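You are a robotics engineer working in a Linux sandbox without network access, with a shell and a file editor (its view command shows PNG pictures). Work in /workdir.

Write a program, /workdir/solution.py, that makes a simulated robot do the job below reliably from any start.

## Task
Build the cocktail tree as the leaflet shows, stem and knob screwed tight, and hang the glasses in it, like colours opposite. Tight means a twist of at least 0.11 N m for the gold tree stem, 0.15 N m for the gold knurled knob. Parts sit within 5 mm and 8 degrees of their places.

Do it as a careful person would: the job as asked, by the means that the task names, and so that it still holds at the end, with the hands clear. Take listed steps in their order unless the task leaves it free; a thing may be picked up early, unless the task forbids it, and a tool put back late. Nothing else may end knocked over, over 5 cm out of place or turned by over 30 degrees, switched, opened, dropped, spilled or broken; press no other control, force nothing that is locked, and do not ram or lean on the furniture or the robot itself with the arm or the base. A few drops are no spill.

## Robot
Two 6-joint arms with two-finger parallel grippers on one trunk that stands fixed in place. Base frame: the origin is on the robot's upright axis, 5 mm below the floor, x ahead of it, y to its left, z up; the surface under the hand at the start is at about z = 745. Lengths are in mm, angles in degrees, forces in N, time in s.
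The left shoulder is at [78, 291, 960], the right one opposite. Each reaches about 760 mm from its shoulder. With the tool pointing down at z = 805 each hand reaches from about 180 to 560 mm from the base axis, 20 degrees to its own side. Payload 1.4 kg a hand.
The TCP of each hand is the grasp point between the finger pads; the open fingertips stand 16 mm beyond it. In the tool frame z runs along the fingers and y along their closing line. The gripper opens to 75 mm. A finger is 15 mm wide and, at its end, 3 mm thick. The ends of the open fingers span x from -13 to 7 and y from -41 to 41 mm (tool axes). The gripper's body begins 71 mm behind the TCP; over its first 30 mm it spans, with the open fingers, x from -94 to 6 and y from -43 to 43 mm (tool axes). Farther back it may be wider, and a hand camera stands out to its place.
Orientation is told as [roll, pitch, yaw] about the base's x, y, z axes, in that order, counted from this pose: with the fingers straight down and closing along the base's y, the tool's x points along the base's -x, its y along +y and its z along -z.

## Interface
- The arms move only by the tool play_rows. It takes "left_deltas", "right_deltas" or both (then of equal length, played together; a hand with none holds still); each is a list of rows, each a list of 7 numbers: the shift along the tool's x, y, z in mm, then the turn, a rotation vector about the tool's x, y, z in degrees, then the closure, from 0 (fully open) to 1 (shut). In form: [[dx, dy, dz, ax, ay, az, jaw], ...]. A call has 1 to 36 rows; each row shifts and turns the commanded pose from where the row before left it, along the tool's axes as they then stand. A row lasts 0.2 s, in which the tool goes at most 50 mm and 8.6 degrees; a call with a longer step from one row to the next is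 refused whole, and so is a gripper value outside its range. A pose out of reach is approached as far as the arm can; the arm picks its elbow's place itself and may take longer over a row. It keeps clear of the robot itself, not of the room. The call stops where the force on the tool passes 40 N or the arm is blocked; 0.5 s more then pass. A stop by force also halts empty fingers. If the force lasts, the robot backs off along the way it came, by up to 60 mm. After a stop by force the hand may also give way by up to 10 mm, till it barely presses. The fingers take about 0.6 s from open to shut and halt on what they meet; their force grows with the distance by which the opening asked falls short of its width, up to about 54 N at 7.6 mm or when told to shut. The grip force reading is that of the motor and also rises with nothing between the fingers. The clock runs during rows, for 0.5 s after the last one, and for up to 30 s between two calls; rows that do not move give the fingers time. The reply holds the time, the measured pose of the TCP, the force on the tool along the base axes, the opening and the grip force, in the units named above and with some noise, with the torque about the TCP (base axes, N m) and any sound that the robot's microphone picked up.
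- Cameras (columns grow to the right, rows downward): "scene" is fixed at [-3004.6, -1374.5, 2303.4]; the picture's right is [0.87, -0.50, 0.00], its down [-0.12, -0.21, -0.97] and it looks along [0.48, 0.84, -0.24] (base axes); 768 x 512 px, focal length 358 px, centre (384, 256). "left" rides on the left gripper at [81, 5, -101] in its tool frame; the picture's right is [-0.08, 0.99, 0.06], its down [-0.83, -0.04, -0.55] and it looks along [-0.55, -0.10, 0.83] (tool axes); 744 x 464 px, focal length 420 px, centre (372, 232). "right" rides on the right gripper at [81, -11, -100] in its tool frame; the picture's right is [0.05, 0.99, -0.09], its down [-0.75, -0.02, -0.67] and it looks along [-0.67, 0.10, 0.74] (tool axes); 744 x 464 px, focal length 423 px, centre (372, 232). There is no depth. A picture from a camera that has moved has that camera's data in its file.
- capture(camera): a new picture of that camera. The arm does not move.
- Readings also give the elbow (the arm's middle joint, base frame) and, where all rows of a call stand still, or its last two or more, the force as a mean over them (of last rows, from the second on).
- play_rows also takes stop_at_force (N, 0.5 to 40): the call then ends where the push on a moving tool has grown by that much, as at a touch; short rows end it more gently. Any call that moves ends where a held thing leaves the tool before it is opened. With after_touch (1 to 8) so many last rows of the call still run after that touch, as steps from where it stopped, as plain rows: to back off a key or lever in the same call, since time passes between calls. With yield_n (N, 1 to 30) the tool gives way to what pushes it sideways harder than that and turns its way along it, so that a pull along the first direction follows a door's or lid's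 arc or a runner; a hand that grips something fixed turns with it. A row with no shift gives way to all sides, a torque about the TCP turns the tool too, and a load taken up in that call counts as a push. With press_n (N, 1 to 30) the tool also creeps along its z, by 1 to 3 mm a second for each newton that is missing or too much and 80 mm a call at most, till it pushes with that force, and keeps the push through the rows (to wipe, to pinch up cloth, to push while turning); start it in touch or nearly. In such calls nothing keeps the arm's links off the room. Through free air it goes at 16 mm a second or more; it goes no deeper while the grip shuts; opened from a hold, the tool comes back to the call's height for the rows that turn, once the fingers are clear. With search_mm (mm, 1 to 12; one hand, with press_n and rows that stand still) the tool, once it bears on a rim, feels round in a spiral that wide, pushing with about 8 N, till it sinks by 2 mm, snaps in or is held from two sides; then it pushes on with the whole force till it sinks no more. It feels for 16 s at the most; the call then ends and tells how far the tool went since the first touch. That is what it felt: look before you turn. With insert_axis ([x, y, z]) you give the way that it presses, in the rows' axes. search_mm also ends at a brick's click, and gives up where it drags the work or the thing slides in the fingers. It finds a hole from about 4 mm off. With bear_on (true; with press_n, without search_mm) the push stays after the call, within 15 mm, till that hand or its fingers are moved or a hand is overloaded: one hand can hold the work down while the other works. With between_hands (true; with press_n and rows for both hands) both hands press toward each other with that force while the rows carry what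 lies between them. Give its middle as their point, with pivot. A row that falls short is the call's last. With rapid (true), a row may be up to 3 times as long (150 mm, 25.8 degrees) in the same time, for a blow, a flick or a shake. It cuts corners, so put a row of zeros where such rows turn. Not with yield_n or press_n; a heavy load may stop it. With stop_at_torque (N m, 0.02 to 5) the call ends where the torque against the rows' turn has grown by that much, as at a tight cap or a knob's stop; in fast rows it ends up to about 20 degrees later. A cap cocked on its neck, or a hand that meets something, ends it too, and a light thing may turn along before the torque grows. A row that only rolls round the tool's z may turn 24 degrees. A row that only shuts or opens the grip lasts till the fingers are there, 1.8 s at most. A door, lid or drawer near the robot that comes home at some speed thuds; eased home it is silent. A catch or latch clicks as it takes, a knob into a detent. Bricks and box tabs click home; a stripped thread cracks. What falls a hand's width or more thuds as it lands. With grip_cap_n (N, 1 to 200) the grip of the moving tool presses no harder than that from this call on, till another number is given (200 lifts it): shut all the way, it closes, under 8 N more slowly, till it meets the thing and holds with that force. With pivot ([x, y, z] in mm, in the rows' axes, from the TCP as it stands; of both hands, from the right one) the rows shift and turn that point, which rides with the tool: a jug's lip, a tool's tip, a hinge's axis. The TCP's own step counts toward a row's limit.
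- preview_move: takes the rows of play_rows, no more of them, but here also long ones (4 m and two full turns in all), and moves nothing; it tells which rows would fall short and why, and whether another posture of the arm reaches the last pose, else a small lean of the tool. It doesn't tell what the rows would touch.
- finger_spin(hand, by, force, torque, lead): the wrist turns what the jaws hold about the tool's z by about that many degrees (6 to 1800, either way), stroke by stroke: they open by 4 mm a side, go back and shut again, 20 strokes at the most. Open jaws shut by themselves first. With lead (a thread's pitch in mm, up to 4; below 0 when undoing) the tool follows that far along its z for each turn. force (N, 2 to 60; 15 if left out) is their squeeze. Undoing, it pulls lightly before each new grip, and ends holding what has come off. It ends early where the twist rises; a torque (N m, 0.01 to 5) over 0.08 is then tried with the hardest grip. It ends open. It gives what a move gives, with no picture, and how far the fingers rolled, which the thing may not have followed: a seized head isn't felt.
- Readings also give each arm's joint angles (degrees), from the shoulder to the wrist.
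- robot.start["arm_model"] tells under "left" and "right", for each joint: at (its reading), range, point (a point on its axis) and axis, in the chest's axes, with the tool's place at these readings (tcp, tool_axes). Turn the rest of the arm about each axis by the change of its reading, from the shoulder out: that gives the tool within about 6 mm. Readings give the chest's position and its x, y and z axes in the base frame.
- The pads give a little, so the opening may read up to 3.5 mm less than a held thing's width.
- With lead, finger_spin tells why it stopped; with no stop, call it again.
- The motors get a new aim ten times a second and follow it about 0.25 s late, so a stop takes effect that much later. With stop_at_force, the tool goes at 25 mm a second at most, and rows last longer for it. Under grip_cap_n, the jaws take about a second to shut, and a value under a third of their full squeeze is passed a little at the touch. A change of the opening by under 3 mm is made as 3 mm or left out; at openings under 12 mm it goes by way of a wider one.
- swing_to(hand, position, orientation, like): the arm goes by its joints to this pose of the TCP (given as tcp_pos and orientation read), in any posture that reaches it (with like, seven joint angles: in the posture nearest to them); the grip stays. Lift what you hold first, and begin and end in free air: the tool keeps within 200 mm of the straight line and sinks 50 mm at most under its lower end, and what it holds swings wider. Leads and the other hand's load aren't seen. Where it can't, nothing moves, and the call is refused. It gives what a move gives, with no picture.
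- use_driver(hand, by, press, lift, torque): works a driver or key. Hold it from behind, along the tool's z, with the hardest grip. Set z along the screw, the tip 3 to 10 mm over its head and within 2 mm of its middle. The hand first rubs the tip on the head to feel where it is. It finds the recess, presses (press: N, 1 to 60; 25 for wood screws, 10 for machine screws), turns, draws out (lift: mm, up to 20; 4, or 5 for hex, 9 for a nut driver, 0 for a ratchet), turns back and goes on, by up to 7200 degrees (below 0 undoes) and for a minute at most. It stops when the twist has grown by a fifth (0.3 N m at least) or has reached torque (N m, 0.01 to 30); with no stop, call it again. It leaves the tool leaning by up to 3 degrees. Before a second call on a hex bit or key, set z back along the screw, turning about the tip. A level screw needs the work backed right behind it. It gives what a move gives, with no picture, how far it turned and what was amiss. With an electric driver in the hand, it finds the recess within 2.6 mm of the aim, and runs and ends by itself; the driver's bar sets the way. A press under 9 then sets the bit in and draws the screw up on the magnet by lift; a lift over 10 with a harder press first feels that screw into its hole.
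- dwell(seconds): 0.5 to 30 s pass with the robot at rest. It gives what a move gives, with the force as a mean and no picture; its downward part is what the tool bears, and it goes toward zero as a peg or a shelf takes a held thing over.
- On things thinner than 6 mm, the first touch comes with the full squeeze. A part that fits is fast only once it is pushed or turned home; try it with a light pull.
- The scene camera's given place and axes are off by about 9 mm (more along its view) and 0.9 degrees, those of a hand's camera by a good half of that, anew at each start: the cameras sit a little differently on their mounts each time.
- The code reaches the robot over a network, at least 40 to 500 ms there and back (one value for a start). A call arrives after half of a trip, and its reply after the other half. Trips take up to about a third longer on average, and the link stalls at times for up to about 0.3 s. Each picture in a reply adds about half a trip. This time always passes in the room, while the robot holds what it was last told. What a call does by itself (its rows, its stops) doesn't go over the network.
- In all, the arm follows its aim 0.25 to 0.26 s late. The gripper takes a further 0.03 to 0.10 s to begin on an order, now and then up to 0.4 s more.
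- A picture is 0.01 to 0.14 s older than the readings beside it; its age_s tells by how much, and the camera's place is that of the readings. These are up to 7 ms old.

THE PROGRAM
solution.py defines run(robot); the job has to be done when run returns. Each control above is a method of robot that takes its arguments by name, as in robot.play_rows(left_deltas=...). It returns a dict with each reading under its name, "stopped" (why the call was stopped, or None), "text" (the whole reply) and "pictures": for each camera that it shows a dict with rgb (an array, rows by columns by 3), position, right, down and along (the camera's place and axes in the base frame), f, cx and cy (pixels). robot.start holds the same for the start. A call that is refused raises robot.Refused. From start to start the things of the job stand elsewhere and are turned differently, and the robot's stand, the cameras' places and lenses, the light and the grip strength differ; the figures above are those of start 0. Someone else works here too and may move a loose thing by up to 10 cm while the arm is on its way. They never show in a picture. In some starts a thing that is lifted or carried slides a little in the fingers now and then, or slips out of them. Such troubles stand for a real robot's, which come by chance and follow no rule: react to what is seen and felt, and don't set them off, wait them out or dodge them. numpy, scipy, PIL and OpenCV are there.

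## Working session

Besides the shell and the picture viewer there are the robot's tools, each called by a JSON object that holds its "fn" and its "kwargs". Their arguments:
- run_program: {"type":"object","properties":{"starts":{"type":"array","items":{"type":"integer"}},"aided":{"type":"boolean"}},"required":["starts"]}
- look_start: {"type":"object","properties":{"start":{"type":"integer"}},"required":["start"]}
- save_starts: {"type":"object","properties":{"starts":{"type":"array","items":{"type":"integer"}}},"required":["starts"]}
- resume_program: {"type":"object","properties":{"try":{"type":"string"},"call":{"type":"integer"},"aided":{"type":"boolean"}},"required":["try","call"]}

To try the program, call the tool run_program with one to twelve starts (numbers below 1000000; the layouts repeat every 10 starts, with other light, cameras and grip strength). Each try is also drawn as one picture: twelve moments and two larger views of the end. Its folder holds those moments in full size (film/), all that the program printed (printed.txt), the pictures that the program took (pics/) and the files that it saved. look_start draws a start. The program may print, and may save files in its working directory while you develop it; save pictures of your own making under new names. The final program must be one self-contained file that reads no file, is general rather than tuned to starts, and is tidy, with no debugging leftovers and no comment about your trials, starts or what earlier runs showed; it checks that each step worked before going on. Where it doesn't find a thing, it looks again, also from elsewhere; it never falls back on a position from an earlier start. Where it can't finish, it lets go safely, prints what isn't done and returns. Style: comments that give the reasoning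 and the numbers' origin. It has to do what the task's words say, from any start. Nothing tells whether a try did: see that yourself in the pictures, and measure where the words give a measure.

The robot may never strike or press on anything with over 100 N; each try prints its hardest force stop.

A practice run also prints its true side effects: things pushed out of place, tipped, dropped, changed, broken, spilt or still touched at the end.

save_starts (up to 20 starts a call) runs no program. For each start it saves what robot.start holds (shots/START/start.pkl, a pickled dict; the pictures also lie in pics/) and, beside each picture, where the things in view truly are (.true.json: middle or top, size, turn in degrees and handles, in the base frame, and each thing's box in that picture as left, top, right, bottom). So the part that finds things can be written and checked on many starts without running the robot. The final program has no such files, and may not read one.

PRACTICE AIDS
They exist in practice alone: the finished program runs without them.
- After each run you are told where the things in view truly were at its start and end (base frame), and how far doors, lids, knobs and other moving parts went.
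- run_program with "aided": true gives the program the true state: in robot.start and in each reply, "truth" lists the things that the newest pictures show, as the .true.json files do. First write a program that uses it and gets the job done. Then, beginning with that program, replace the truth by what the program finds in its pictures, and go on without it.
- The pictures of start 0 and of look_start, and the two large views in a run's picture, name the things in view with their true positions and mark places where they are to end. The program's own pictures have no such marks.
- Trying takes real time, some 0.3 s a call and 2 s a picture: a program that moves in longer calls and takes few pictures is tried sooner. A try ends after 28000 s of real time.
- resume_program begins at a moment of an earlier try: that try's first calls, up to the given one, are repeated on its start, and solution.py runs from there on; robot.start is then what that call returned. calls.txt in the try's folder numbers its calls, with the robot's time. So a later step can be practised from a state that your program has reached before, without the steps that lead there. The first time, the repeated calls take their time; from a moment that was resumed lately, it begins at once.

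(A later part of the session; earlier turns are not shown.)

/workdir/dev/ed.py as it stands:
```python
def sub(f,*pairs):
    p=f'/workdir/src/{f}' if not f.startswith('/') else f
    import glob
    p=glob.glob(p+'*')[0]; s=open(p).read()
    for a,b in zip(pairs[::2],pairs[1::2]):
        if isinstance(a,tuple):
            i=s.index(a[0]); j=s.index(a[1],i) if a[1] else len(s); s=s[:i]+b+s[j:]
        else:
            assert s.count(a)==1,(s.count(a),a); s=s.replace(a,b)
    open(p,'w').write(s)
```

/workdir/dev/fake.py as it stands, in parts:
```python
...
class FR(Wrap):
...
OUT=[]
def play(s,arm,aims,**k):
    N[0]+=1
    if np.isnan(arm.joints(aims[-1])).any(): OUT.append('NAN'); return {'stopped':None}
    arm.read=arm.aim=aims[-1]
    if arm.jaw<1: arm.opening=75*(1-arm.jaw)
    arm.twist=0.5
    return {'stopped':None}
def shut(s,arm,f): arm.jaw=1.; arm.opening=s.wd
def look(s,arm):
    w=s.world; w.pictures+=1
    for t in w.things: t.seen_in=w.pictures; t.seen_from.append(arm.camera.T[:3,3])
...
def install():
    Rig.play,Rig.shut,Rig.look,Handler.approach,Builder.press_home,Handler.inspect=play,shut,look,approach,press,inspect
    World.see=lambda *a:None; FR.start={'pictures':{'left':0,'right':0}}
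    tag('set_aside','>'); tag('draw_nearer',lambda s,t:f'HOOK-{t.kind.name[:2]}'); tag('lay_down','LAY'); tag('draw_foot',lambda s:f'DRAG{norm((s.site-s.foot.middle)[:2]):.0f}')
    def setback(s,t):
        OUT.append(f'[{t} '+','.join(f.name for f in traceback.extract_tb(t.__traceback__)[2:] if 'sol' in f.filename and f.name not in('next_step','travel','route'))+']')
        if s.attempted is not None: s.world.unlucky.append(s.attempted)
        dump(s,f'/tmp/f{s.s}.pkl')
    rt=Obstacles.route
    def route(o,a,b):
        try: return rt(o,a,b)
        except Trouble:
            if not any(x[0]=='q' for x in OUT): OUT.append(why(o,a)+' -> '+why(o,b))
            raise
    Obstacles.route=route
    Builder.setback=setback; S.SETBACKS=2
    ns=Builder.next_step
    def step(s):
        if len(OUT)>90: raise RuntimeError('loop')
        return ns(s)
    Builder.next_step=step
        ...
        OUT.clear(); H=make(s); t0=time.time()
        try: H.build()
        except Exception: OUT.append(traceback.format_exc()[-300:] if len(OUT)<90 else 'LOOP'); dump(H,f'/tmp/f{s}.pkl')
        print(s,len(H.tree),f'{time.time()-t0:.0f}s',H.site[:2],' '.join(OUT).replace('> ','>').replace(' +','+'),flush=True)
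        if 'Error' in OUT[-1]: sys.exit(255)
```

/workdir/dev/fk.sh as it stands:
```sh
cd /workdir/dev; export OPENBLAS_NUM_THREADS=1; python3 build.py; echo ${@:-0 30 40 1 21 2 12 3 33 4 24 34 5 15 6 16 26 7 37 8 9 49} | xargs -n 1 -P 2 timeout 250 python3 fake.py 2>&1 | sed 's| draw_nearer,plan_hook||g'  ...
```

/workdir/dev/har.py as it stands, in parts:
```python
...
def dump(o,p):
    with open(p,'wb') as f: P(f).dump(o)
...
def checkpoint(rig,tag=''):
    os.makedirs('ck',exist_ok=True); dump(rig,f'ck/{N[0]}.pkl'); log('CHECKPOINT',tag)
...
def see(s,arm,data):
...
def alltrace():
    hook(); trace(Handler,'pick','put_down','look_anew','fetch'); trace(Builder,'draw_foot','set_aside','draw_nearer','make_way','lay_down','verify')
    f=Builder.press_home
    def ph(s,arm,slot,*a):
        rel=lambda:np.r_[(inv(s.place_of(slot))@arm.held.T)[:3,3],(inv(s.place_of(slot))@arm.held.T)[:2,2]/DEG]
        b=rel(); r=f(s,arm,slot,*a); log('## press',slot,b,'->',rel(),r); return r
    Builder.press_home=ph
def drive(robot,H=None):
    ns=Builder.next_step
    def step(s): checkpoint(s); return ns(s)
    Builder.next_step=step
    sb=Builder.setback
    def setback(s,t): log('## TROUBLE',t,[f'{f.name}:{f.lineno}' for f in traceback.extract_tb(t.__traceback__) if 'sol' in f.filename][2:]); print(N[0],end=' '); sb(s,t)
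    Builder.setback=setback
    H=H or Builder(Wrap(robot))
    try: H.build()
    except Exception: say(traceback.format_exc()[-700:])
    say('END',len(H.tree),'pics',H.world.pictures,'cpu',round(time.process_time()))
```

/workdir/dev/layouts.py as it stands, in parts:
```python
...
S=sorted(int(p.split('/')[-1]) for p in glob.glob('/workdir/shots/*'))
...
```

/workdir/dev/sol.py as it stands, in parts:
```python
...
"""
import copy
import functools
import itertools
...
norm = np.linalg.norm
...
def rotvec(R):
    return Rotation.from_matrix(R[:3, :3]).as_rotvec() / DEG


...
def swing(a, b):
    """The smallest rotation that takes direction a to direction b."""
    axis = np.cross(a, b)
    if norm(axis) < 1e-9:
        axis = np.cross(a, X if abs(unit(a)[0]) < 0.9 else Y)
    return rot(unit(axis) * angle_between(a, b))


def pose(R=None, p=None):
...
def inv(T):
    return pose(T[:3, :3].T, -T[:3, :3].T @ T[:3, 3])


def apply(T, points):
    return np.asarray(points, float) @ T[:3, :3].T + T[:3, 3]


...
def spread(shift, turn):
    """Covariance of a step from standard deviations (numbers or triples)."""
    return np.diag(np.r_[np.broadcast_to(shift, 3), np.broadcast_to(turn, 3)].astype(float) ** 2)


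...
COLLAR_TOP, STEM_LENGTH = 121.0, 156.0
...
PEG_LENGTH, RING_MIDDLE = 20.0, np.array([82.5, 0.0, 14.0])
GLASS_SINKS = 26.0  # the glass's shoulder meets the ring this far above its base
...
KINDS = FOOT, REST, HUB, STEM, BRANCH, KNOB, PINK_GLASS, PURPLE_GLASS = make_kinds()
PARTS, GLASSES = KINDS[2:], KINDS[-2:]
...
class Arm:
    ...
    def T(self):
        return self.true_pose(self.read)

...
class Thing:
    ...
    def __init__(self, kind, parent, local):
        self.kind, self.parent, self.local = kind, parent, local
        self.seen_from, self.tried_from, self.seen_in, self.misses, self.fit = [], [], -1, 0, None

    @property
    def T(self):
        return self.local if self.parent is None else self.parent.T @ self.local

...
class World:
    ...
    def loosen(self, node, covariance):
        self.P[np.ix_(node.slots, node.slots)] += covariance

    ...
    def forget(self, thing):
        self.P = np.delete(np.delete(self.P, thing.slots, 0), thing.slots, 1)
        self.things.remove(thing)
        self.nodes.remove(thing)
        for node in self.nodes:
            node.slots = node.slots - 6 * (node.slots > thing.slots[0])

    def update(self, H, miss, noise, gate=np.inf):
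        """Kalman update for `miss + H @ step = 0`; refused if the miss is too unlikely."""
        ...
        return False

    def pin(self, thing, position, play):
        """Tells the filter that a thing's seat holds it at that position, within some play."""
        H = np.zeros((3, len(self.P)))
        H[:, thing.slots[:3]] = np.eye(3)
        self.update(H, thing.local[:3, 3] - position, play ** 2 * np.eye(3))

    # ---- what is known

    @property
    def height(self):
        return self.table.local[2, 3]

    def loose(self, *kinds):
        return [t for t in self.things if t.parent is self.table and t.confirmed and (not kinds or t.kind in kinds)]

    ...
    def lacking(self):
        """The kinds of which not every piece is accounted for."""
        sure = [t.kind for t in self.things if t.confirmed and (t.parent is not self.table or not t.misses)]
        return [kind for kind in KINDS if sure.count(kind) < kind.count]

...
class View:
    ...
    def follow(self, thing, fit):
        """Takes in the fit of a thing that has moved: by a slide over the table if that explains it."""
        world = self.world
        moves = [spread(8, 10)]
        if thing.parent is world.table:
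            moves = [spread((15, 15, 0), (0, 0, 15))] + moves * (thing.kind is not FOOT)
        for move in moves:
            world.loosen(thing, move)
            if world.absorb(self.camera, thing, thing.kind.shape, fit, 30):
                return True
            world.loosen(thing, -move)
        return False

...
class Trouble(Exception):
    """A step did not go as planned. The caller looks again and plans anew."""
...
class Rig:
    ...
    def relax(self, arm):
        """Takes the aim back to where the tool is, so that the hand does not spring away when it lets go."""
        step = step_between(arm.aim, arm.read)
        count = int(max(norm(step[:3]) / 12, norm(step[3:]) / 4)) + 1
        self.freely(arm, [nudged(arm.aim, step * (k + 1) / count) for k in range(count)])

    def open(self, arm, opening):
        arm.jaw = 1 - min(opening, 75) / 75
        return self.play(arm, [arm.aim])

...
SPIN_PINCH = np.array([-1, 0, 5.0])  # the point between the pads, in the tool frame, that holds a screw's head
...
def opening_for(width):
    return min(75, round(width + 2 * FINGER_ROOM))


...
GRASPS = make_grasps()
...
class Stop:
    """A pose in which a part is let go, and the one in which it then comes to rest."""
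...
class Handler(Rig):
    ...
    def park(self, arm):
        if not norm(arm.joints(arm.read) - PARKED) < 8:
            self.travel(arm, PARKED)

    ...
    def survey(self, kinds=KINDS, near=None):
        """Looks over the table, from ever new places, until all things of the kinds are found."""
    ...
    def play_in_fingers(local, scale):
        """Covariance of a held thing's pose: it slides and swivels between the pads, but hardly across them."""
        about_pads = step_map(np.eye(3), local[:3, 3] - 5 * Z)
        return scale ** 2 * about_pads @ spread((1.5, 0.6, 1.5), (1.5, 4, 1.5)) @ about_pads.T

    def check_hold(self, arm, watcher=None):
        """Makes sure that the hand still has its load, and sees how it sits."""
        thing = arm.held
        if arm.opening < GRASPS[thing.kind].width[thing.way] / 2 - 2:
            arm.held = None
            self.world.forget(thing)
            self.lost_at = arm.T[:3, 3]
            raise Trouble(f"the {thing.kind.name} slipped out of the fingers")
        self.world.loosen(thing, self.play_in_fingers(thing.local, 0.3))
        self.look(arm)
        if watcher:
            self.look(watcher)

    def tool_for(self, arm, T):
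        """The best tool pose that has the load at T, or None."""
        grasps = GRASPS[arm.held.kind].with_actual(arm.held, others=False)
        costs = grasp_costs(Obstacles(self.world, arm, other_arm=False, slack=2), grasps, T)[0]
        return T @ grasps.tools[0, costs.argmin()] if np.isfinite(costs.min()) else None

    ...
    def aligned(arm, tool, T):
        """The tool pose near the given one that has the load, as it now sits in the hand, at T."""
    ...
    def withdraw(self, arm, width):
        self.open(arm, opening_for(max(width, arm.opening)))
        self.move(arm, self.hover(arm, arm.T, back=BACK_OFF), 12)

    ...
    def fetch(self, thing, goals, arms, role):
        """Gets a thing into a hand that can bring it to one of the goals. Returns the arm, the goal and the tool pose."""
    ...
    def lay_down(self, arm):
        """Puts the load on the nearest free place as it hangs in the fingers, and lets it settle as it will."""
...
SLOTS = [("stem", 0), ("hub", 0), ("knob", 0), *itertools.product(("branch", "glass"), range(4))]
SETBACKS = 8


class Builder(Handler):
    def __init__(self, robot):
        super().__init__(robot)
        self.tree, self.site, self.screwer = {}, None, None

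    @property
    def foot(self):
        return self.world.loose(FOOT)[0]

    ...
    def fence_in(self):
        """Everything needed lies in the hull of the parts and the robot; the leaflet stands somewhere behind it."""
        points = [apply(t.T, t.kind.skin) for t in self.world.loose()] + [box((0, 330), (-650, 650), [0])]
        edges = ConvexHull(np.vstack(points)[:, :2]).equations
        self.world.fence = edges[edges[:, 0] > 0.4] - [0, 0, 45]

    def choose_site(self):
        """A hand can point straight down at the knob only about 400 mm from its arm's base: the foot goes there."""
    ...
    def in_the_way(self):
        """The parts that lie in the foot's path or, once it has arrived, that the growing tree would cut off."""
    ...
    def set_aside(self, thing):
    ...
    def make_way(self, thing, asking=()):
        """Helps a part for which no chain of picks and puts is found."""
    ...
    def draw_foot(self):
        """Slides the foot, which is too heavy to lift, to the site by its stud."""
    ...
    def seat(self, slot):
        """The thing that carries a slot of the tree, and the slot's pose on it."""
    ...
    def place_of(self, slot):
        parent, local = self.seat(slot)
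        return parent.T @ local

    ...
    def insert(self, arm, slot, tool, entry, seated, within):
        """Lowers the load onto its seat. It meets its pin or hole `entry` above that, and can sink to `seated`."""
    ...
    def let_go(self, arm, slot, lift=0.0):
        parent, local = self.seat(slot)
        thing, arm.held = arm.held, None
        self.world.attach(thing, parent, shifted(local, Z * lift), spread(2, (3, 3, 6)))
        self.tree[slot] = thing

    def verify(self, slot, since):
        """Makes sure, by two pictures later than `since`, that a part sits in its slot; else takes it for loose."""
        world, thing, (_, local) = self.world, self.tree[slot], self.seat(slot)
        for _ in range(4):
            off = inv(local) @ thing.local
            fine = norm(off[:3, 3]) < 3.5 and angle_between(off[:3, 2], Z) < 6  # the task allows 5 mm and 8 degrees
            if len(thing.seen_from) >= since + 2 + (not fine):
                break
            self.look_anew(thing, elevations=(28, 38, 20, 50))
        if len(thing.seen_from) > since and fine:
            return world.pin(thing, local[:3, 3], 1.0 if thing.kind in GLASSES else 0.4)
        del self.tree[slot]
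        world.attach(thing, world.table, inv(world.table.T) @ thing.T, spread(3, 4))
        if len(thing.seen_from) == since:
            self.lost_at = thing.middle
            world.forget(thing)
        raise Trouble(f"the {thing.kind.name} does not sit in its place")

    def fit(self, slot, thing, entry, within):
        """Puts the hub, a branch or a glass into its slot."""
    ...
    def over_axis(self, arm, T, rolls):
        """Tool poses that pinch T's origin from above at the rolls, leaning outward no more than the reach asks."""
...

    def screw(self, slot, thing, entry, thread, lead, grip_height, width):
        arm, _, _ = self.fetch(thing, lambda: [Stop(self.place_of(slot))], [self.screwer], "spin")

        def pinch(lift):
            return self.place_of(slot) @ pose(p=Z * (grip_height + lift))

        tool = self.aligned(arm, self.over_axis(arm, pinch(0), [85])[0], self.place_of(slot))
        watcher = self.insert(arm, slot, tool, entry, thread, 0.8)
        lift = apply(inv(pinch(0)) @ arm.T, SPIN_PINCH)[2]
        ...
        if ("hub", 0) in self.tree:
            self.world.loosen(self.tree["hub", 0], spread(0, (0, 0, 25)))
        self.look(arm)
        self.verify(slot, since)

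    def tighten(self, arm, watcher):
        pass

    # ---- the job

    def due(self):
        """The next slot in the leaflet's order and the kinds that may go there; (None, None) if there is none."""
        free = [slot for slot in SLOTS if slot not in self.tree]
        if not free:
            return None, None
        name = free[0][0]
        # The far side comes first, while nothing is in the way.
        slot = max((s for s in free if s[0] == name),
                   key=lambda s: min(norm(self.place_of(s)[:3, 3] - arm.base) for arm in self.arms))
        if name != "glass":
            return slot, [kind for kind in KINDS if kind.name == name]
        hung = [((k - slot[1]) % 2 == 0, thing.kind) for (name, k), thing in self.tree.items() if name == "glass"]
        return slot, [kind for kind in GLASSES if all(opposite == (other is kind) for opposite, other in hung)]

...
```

```bash
cd /workdir/dev; cat > /tmp/e1.py <<'EOF'
from ed import sub
sub('i_handling',
('    def check_hold(self', '    def tool_for'), '''    def lost_load(self, arm):
        """Whether the fingers have shut on nothing where a thing was; it then has to be found again."""
        thing = arm.held
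        if thing is None or arm.opening > GRASPS[thing.kind].width[thing.way] / 2 - 2:
            return False
        arm.held, self.lost_at = None, arm.T[:3, 3]
        self.world.forget(thing)
        return True

    def check_hold(self, arm, watcher=None):
        """Makes sure that the hand still has its load, and sees how it sits."""
        thing = arm.held
        if self.lost_load(arm):
            raise Trouble(f"the {thing.kind.name} slipped out of the fingers")
        self.world.loosen(thing, self.play_in_fingers(thing.local, 0.3))
        self.look(arm)
        if watcher:
            self.look(watcher)

''')
sub('f_world',
"self.seen_from, self.tried_from, self.seen_in, self.misses, self.fit = [], [], -1, 0, None",
"self.seen_from, self.tried_from, self.seen_in, self.misses, self.fit = [], [], -1, 0, None\n        self.seated = False",
('    def pin(self', '    # ---- what is known'), '''    def pin(self, thing, position, play):
        """Tells the filter that a thing's seat holds it upright at that position, within some play (mm and degrees)."""
        H = np.zeros((5, len(self.P)))
        H[:, thing.slots[:5]] = np.eye(5)
        miss = np.r_[thing.local[:3, 3] - position, rotvec(swing(Z, thing.local[:3, 2]))[:2]]
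        self.update(H, miss, play ** 2 * np.eye(5))
        thing.seated = True

''',
"        moves = [spread(8, 10)]\n", "        moves = [spread(0, (0, 0, 15))] if thing.seated else [spread(8, 10)]\n",
'by a slide over the table if that explains it."""', 'by a turn on its seat or a slide, if that explains it."""')
sub('j_build',
('    def screw(self', '    # ---- the job'), '''    def screw(self, slot, thing, screw):
        """Sets the stem or the knob on its thread and turns it, half a turn for each grip, until it is tight."""
        arm, _, _ = self.fetch(thing, lambda: [Stop(self.place_of(slot))], [self.screwer], "spin")

        def pinch(lift):
            return self.place_of(slot) @ pose(p=Z * (screw.head + lift))

        tool = self.aligned(arm, self.over_axis(arm, pinch(0), [85])[0], self.place_of(slot))
        self.insert(arm, slot, tool, screw.entry, screw.thread, 0.8)
        lift = apply(inv(pinch(0)) @ arm.T, SPIN_PINCH)[2]
        self.stroke(arm, pinch(lift - 3), -90, 7)  # the first half turn, with a light push, makes the thread catch
        self.let_go(arm, slot, screw.thread)
        idle, grip, tight = [], screw.grip, False
        for stroke in range(1, int(2 * screw.thread / screw.lead) + 9):
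            axis = pinch(max(0.0, screw.thread - stroke * screw.lead / 2) + 1)
            self.open(arm, opening_for(screw.width))
            self.stroke(arm, axis, 90, 15, rapid=True)
            self.shut(arm, grip)
            if arm.opening < screw.width - 8:
                break
            twist = self.run_down(arm, axis, idle, screw.tight + TWIST_MARGIN)
            tight = twist > screw.tight + TWIST_MARGIN
            if twist:
                self.relax(arm)
                grip *= 1.5  # if it is not tight yet, the fingers have slipped
            if tight:
                break
        thing.local, since = self.seat(slot)[1], len(thing.seen_from)
        self.withdraw(arm, screw.width)
        if ("hub", 0) in self.tree:  # the knob may have taken it along
            self.world.loosen(self.tree["hub", 0], spread(0, (0, 0, 25)))
        self.look(arm)
        self.verify(slot, since)
        if not tight:
            self.faults.append(f"the {thing.kind.name} is in its place but was not felt to get tight")

    def run_down(self, arm, axis, idle, enough):
        """One stroke. Returns the lasting twist, beyond the usual one in `idle`, that ended it; else 0."""
        roll, raised = 90, []
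        while roll > -88 and len(raised) < 15 and not (len(raised) > 2 and np.mean(raised[-3:]) > enough):
            roll = max(roll - (2 if raised else 20), -90)
            self.stroke(arm, axis, roll, 7.5)
            excess = arm.twist - np.median(idle or [arm.twist])
            if excess > (0.05 if raised else 0.1):  # single readings scatter by 0.03 N m
                raised.append(excess)
            else:
                raised = []
                idle.append(arm.twist)
        return np.mean(raised[-3:]) if len(raised) > 2 else 0

''',
('    def due(self', None), '''    def due(self, free):
        """The next of the free slots in the leaflet's order, and the kinds that may go there."""
        name = free[0][0]
        if name not in ("branch", "glass"):
            return free[0], [kind for kind in KINDS if kind.name == name]
        # The far side comes first, while nothing is in the way.
        slot = max((s for s in free if s[0] == name),
                   key=lambda s: min(norm(self.place_of(s)[:3, 3] - arm.base) for arm in self.arms))
        if name == "branch":
            return slot, [BRANCH]
        hung = [((k - slot[1]) % 2 == 0, thing.kind) for (name, k), thing in self.tree.items() if name == "glass"]
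        return slot, [kind for kind in GLASSES if all(opposite == (other is kind) for opposite, other in hung)]

    def find(self, kinds, in_hand):
        """Searches for whatever has newly gone missing, and in any case for the foot and a part of the kinds."""
        world = self.world

        def at_hand():
            return world.loose(FOOT) and (in_hand or world.loose(*kinds))

        if not at_hand() or set(world.lacking()) - self.sought:
            self.survey(near=self.lost_at)
            self.fence_in()
        self.lost_at, self.sought = None, {REST, *world.lacking()}
        if not at_hand():
            raise Trouble(f"the {kinds[0].name if world.loose(FOOT) else 'foot'} is nowhere to be seen")

    def next_step(self, free):
        """Does whatever is due next."""
        world, (slot, kinds) = self.world, self.due(free)
        held = next((arm.held for arm in self.arms if arm.held), None)
        if held and held.kind not in kinds:
            return self.set_aside(held)
        self.find(kinds, held)
        if slot[0] == "stem":
            self.choose_site()
            for thing in self.in_the_way():
                return self.set_aside(held or thing)
            if norm((self.site - self.foot.T[:3, 3])[:2]) > 15:
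                return self.set_aside(held) if held else self.draw_foot()
        self.site = self.foot.T[:3, 3]
        world.reserved = [(self.site, 150)]
        thing = held or min(world.loose(*kinds), key=world.remoteness)
        if thing.kind in SCREWS:
            return self.screw(slot, thing, SCREWS[thing.kind])
        return self.fit(slot, thing, *FITS[slot[0]])

    def build(self):
        """Works until the tree is done, or until too many steps in a row have not added to it."""
        for arm in self.arms:
            self.world.see(arm, self.robot.start["pictures"][arm.name])
        steps = []
        while len(self.tree) < len(SLOTS) and steps.count(len(self.tree)) < PATIENCE:
            steps.append(len(self.tree))
            try:
                try:
                    self.next_step([slot for slot in SLOTS if slot not in self.tree])
                except NoWay as trouble:
                    self.make_way(trouble.thing)
            except Trouble as trouble:
                self.setback(trouble)
                steps.append(len(self.tree))

    def setback(self, trouble):
        print(f"Setback: {trouble}.")
        slipped = [self.lost_load(arm) for arm in self.arms]
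        if self.attempted is not None and not any(slipped):
            self.world.unlucky.append(self.attempted)

    def finish(self):
        """Lays down whatever is still held, takes the hands clear and tells what is not done."""
        for arm, _ in itertools.product(self.arms, range(3)):
            try:
                if arm.held:
                    self.lay_down(arm)
                self.park(arm)
            except Trouble as trouble:
                self.setback(trouble)
        left = [name for name, k in SLOTS if (name, k) not in self.tree]
        for fault in self.faults + [f"{left.count(name)} x {name} not in the tree" for name in dict.fromkeys(left)]:
            print(f"Not done: {fault}.")
        if not left and not self.faults:
            print("The tree is built and the glasses hang in it.")


def run(robot):
    builder = Builder(robot)
    builder.build()
    builder.finish()
''',
'SETBACKS = 8\n', '''PATIENCE = 30  # steps for one slot; a failed one counts twice

# For each loose fit: how far above its seat the part meets its pin or hole, and how well it has to be aimed.
FITS = {"hub": (STEM_LENGTH - COLLAR_TOP, 1.0), "branch": (PEG_LENGTH, 0.6), "glass": (GLASS_SINKS, 1.5)}

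# A screwed part meets its stud `entry` above its seat and rests on the thread `thread` above it. It is pinched
# `head` above its base, where it is `width` wide. With `grip` (N) the pads slip at about 0.35 N m, well above
# the task's `tight`, and so guard the thread.
Screw = collections.namedtuple("Screw", "entry thread lead head width grip tight")
SCREWS = {STEM: Screw(11, 5, 1.25, 119, 36, 18, 0.11), KNOB: Screw(9, 4.5, 0.8, 28, 22.2, 200, 0.15)}
TWIST_MARGIN = 0.08  # N m; four times the scatter of a mean of three readings
''',
"        self.tree, self.site, self.screwer = {}, None, None\n", "        self.tree, self.site, self.screwer, self.sought, self.faults = {}, None, None, set(), []\n",
"1.0 if thing.kind in GLASSES else 0.4)", "1.5 if thing.kind in (BRANCH, *GLASSES) else 0.3)")
sub('a_base','import copy\n','import collections\nimport copy\n')
sub('/workdir/dev/har.py',
"    def step(s): checkpoint(s); return ns(s)","    def step(s,*a): checkpoint(s); return ns(s,*a)",
"print(N[0],end=' '); sb(s,t)","print(N[0],end=' '); sb(s,t); tr_.append(len(s.tree)); assert tr_.count(len(s.tree))<most,'enough'",
"def drive(robot,H=None):\n","def drive(robot,H=None,most=3):\n    tr_=[]\n",
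"    try: H.build()\n","    try: H.build(); H.finish()\n    except AssertionError: pass\n")
sub('/workdir/dev/fake.py',
"    def step(s):\n","    def step(s,*a):\n","return ns(s)","return ns(s,*a)",
"; S.SETBACKS=2","",
"        dump(s,f'/tmp/f{s.s}.pkl')\n    rt=","        dump(s,f'/tmp/f{s.s}.pkl'); assert sum(x[0]=='[' for x in OUT)<2\n    rt=",
"        try: H.build()\n","        try: H.build()\n        except AssertionError: pass\n",
"    arm.twist=0.5\n","    arm.twist=0\n",
"    World.see=lambda","    Builder.run_down=lambda *a:1\n    World.see=lambda")
EOF
PYTHONPATH=. python3 /tmp/e1.py; cat > ../solution.py <<'EOF'
import sys; sys.path.insert(0,'/workdir/dev')
from har import *
alltrace()
def run(robot): drive(robot)
EOF
bash fk.sh 34 6
```

```text
6 11 8s [462. 269.] Lst Lst+ Lhu+ Lkn Lkn+ Lbr Lbr+ Lbr Lbr+ Lbr+ Lbr+ Lpu+ Lpi+ Lpi+ Lpu+
34 11 11s [468. 159.] >Lkn Lst Lst+ Lhu+ Lkn Lkn+ Lbr+ Lbr Lbr+ Lbr Lbr+ Lbr+ Lpu+ Lpi+ Rpi+ Rpu+
```

{"fn": "run_program", "kwargs": {"starts": [0,6,34,44,7,9], "aided": true}}

```text
start 0: the program ran to its end; ended at 1262 s after 903 calls; force stops 0; side effects: none; picture: runs/019_start0/film.png
truly, at the start (base frame, mm): marble tree foot middle [541.0, 213.0, 765.0], turned -94.0 degrees; walnut hub middle [379.0, 172.0, 758.0], turned -78.0 degrees; purple cordial glass middle [571.0, -64.0, 782.0], turned -68.0 degrees; gold tree branch middle [525.0, 436.0, 766.0], turned -171.0 degrees; pink cordial glass middle [635.0, -7.0, 782.0], turned -173.0 degrees; gold tree branch middle [363.0, 284.0, 750.0], turned 171.0 degrees; purple cordial glass middle [714.0, -88.0, 782.0], turned -73.0 degrees; gold tree branch middle [537.0, 348.0, 766.0], turned 8.0 degrees; pink cordial glass middle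 [668.0, -230.0, 782.0], turned -35.0 degrees; gold tree stem middle [549.0, 58.0, 764.0], turned 25.0 degrees; gold knurled knob middle [288.0, 84.0, 756.0], turned 24.0 degrees; beech branch rest middle [491.0, 441.0, 757.0], turned -82.0 degrees
truly, at the end (base frame, mm): marble tree foot middle [433.0, 152.0, 765.0], turned -111.0 degrees; walnut hub middle [433.0, 152.0, 908.0], turned -68.0 degrees; gold tree branch middle [498.0, 178.0, 917.0], turned 22.0 degrees; purple cordial glass middle [527.0, 188.0, 941.0], turned -123.0 degrees; gold tree branch middle [369.0, 126.0, 917.0], turned -158.0 degrees; pink cordial glass middle [397.0, 246.0, 941.0], turned -151.0 degrees; gold tree branch middle [408.0, 217.0, 917.0], turned 112.0 degrees; purple cordial glass middle [341.0, 114.0, 942.0], turned 28.0 degrees; gold tree branch middle [459.0, 88.0, 917.0], turned -68.0 degrees; pink cordial glass middle [471.0, 60.0, 942.0], turned -43.0 degrees; gold tree stem middle [433.0, 152.0, 853.0], turned 57.0 degrees; gold knurled knob middle [433.0, 152.0, 944.0], turned -116.0 degrees; beech branch rest middle [491.0, 441.0, 757.0], turned -82.0 degrees
397 Setback: the knob does not go onto its seat.
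575 Setback: the left arm was stopped on its way: stopped in row 6 (left hand): the held thing left the tool; the commanded pose is now the measured one.
686 Setback: the right arm was stopped on its way: stopped in row 1 (right hand): the held thing left the tool; the commanded pose is now the measured one.
The tree is built and the glasses hang in it.
[903] END 11 pics 183 cpu 109

start 6: the program ran to its end; ended at 614 s after 418 calls; force stops 0; side effects: ct knob is still touched; picture: runs/019_start6/film.png
truly, at the start (base frame, mm): marble tree foot middle [462.0, 269.0, 767.0], turned -70.0 degrees; walnut hub middle [290.0, 52.0, 760.0], turned -5.0 degrees; gold tree branch middle [334.0, 588.0, 766.0], turned -81.0 degrees; purple cordial glass middle [374.0, -109.0, 784.0], turned -23.0 degrees; gold tree branch middle [463.0, 723.0, 752.0], turned -135.0 degrees; pink cordial glass middle [584.0, 53.0, 784.0], turned -58.0 degrees; gold tree branch middle [536.0, 475.0, 752.0], turned 129.0 degrees; purple cordial glass middle [480.0, 65.0, 784.0], turned 163.0 degrees; gold tree branch middle [220.0, 491.0, 752.0], turned 180.0 degrees; pink cordial glass middle [466.0, -121.0, 784.0], turned -35.0 degrees; gold tree stem middle [270.0, 278.0, 765.0], turned 118.0 degrees; gold knurled knob middle [265.0, 147.0, 758.0], turned -67.0 degrees; beech branch rest middle [380.0, 531.0, 759.0], turned -105.0 degrees
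truly, at the end (base frame, mm): marble tree foot middle [460.0, 278.0, 767.0], turned -76.0 degrees; walnut hub middle [460.0, 278.0, 910.0], turned -55.0 degrees; gold tree branch middle [334.0, 588.0, 766.0], turned -81.0 degrees; purple cordial glass middle [374.0, -109.0, 784.0], turned -23.0 degrees; gold tree branch middle [463.0, 723.0, 752.0], turned -135.0 degrees; pink cordial glass middle [584.0, 53.0, 784.0], turned -58.0 degrees; gold tree branch middle [536.0, 475.0, 752.0], turned 129.0 degrees; purple cordial glass middle [480.0, 65.0, 784.0], turned 163.0 degrees; gold tree branch middle [220.0, 491.0, 752.0], turned 180.0 degrees; pink cordial glass middle [466.0, -121.0, 784.0], turned -35.0 degrees; gold tree stem middle [460.0, 278.0, 855.0], turned 74.0 degrees; gold knurled knob middle [460.0, 272.0, 956.0], turned -87.0 degrees; leaflet middle [773.0, 263.0, 879.0], turned -85.0 degrees; beech branch rest middle [380.0, 531.0, 759.0], turned -105.0 degrees
290 Setback: the knob does not go onto its seat.
356 Setback: the knob does not go onto its seat.
418 Setback: the knob does not go onto its seat.
[418] END 2 pics 100 cpu 73

start 34: the program ran to its end; ended at 639 s after 428 calls; force stops 0; side effects: ct knob is still touched; picture: runs/019_start34/film.png
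truly, at the start (base frame, mm): marble tree foot middle [468.0, 159.0, 765.0], turned -112.0 degrees; walnut hub middle [324.0, 8.0, 758.0], turned -167.0 degrees; gold tree branch middle [451.0, 584.0, 766.0], turned -71.0 degrees; purple cordial glass middle [583.0, -148.0, 782.0], turned -51.0 degrees; gold tree branch middle [494.0, 488.0, 766.0], turned -12.0 degrees; pink cordial glass middle [563.0, -51.0, 782.0], turned 7.0 degrees; gold tree branch middle [323.0, 338.0, 750.0], turned 74.0 degrees; purple cordial glass middle [233.0, -165.0, 782.0], turned 84.0 degrees; gold tree branch middle [494.0, 425.0, 761.0], turned -176.0 degrees; pink cordial glass middle [376.0, -276.0, 782.0], turned 95.0 degrees; gold tree stem middle [605.0, 273.0, 764.0], turned 94.0 degrees; gold knurled knob middle [468.0, 31.0, 756.0], turned -38.0 degrees; beech branch rest middle [455.0, 462.0, 757.0], turned -102.0 degrees
truly, at the end (base frame, mm): marble tree foot middle [468.0, 159.0, 765.0], turned -111.0 degrees; walnut hub middle [468.0, 159.0, 908.0], turned -64.0 degrees; gold tree branch middle [451.0, 584.0, 766.0], turned -71.0 degrees; purple cordial glass middle [583.0, -148.0, 782.0], turned -51.0 degrees; gold tree branch middle [494.0, 488.0, 766.0], turned -12.0 degrees; pink cordial glass middle [563.0, -51.0, 782.0], turned 7.0 degrees; gold tree branch middle [323.0, 338.0, 750.0], turned 74.0 degrees; purple cordial glass middle [233.0, -165.0, 782.0], turned 84.0 degrees; gold tree branch middle [494.0, 425.0, 761.0], turned -176.0 degrees; pink cordial glass middle [376.0, -276.0, 782.0], turned 95.0 degrees; gold tree stem middle [468.0, 159.0, 853.0], turned 96.0 degrees; gold knurled knob middle [468.0, 159.0, 949.0], turned 77.0 degrees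; leaflet middle [770.0, 35.0, 877.0], turned -89.0 degrees; beech branch rest middle [455.0, 462.0, 757.0], turned -102.0 degrees
280 Setback: the knob does not go onto its seat.
353 Setback: the knob does not go onto its seat.
428 Setback: the knob does not go onto its seat.
[428] END 2 pics 104 cpu 73

start 44: the program ran to its end; ended at 1001 s after 680 calls; force stops 0; side effects: none; picture: runs/019_start44/film.png
truly, at the start (base frame, mm): marble tree foot middle [468.0, 159.0, 765.0], turned -112.0 degrees; walnut hub middle [324.0, 8.0, 758.0], turned -167.0 degrees; gold tree branch middle [451.0, 584.0, 767.0], turned -71.0 degrees; purple cordial glass middle [583.0, -149.0, 782.0], turned -51.0 degrees; gold tree branch middle [494.0, 488.0, 766.0], turned -12.0 degrees; pink cordial glass middle [563.0, -51.0, 782.0], turned 7.0 degrees; gold tree branch middle [323.0, 338.0, 750.0], turned 74.0 degrees; purple cordial glass middle [233.0, -165.0, 782.0], turned 84.0 degrees; gold tree branch middle [494.0, 425.0, 761.0], turned -176.0 degrees; pink cordial glass middle [376.0, -277.0, 782.0], turned 95.0 degrees; gold tree stem middle [605.0, 273.0, 764.0], turned 94.0 degrees; gold knurled knob middle [468.0, 31.0, 756.0], turned -38.0 degrees; beech branch rest middle [455.0, 462.0, 757.0], turned -102.0 degrees
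truly, at the end (base frame, mm): marble tree foot middle [469.0, 161.0, 765.0], turned -113.0 degrees; walnut hub middle [469.0, 160.0, 908.0], turned -155.0 degrees; gold tree branch middle [406.0, 131.0, 917.0], turned -155.0 degrees; purple cordial glass middle [378.0, 118.0, 942.0], turned 30.0 degrees; gold tree branch middle [440.0, 224.0, 916.0], turned 115.0 degrees; pink cordial glass middle [426.0, 252.0, 941.0], turned 61.0 degrees; gold tree branch middle [532.0, 189.0, 916.0], turned 25.0 degrees; purple cordial glass middle [561.0, 202.0, 941.0], turned 168.0 degrees; gold tree branch middle [498.0, 97.0, 916.0], turned -65.0 degrees; pink cordial glass middle [510.0, 70.0, 941.0], turned 58.0 degrees; gold tree stem middle [469.0, 161.0, 853.0], turned 79.0 degrees; gold knurled knob middle [469.0, 161.0, 943.0], turned 65.0 degrees; beech branch rest middle [455.0, 462.0, 757.0], turned -102.0 degrees
279 Setback: the knob does not go onto its seat.
The tree is built and the glasses hang in it.
[680] END 11 pics 134 cpu 77

start 7: the program ran to its end; ended at 185 s after 91 calls; force stops 0; side effects: none; picture: runs/019_start7/film.png
truly, at the start (base frame, mm): marble tree foot middle [698.0, 43.0, 765.0], turned -92.0 degrees; walnut hub middle [515.0, 59.0, 757.0], turned 5.0 degrees; gold tree branch middle [820.0, 482.0, 749.0], turned -1.0 degrees; purple cordial glass middle [620.0, -117.0, 781.0], turned 98.0 degrees; gold tree branch middle [491.0, 224.0, 749.0], turned -117.0 degrees; pink cordial glass middle [766.0, -139.0, 781.0], turned -82.0 degrees; gold tree branch middle [759.0, 250.0, 749.0], turned 9.0 degrees; purple cordial glass middle [506.0, -136.0, 781.0], turned -48.0 degrees; gold tree branch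 middle [543.0, 409.0, 749.0], turned 126.0 degrees; pink cordial glass middle [566.0, -349.0, 781.0], turned -43.0 degrees; gold tree stem middle [647.0, -208.0, 763.0], turned 55.0 degrees; gold knurled knob middle [505.0, -42.0, 756.0], turned -158.0 degrees
truly, at the end (base frame, mm): marble tree foot middle [698.0, 43.0, 765.0], turned -92.0 degrees; walnut hub middle [398.0, -95.0, 757.0], turned -89.0 degrees; purple cordial glass middle [620.0, -117.0, 781.0], turned 98.0 degrees; pink cordial glass middle [766.0, -139.0, 781.0], turned -82.0 degrees; purple cordial glass middle [506.0, -136.0, 781.0], turned -48.0 degrees; pink cordial glass middle [566.0, -349.0, 781.0], turned -43.0 degrees; gold tree stem middle [647.0, -208.0, 763.0], turned 55.0 degrees; gold knurled knob middle [505.0, -42.0, 756.0], turned -158.0 degrees
55 Setback: the branch is not where it was.
91 Setback: the knob is out of reach.
91 Setback: the knob is out of reach.
[91] END 0 pics 31 cpu 26

start 9: the program ran to its end; ended at 451 s after 292 calls; force stops 0; side effects: none; picture: runs/019_start9/film.png
truly, at the start (base frame, mm): marble tree foot middle [553.0, 147.0, 751.0], turned -89.0 degrees; walnut hub middle [349.0, -51.0, 744.0], turned 132.0 degrees; gold tree branch middle [416.0, 554.0, 736.0], turned -168.0 degrees; purple cordial glass middle [638.0, -31.0, 768.0], turned -3.0 degrees; gold tree branch middle [424.0, 407.0, 750.0], turned 28.0 degrees; pink cordial glass middle [336.0, -161.0, 768.0], turned -112.0 degrees; gold tree branch middle [352.0, 120.0, 736.0], turned -36.0 degrees; purple cordial glass middle [549.0, -21.0, 768.0], turned 83.0 degrees; gold tree branch middle [610.0, 353.0, 736.0], turned 47.0 degrees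; pink cordial glass middle [405.0, -225.0, 768.0], turned -94.0 degrees; gold tree stem middle [480.0, -130.0, 750.0], turned -94.0 degrees; gold knurled knob middle [354.0, 210.0, 742.0], turned -11.0 degrees; beech branch rest middle [504.0, 403.0, 743.0], turned -117.0 degrees
truly, at the end (base frame, mm): marble tree foot middle [361.0, 86.0, 751.0], turned -107.0 degrees; walnut hub middle [289.0, 561.0, 744.0], turned 91.0 degrees; gold tree branch middle [416.0, 554.0, 736.0], turned -168.0 degrees; purple cordial glass middle [638.0, -31.0, 768.0], turned -3.0 degrees; gold tree branch middle [424.0, 407.0, 750.0], turned 28.0 degrees; pink cordial glass middle [336.0, -161.0, 768.0], turned -112.0 degrees; gold tree branch middle [290.0, 461.0, 736.0], turned 1.0 degrees; purple cordial glass middle [549.0, -21.0, 768.0], turned 83.0 degrees; gold tree branch middle [610.0, 353.0, 736.0], turned 47.0 degrees; gold tree stem middle [361.0, 86.0, 839.0], turned 146.0 degrees; gold knurled knob middle [292.0, 323.0, 753.0], turned -104.0 degrees; beech branch rest middle [504.0, 403.0, 743.0], turned -117.0 degrees
152 Setback: the stem does not sit in its place.
164 Setback: the left arm was stopped on its way: stopped in row 6 (left hand): the held thing left the tool; the commanded pose is now the measured one.
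292 Setback: the stem does not sit in its place.
[292] END 0 pics 57 cpu 44
```

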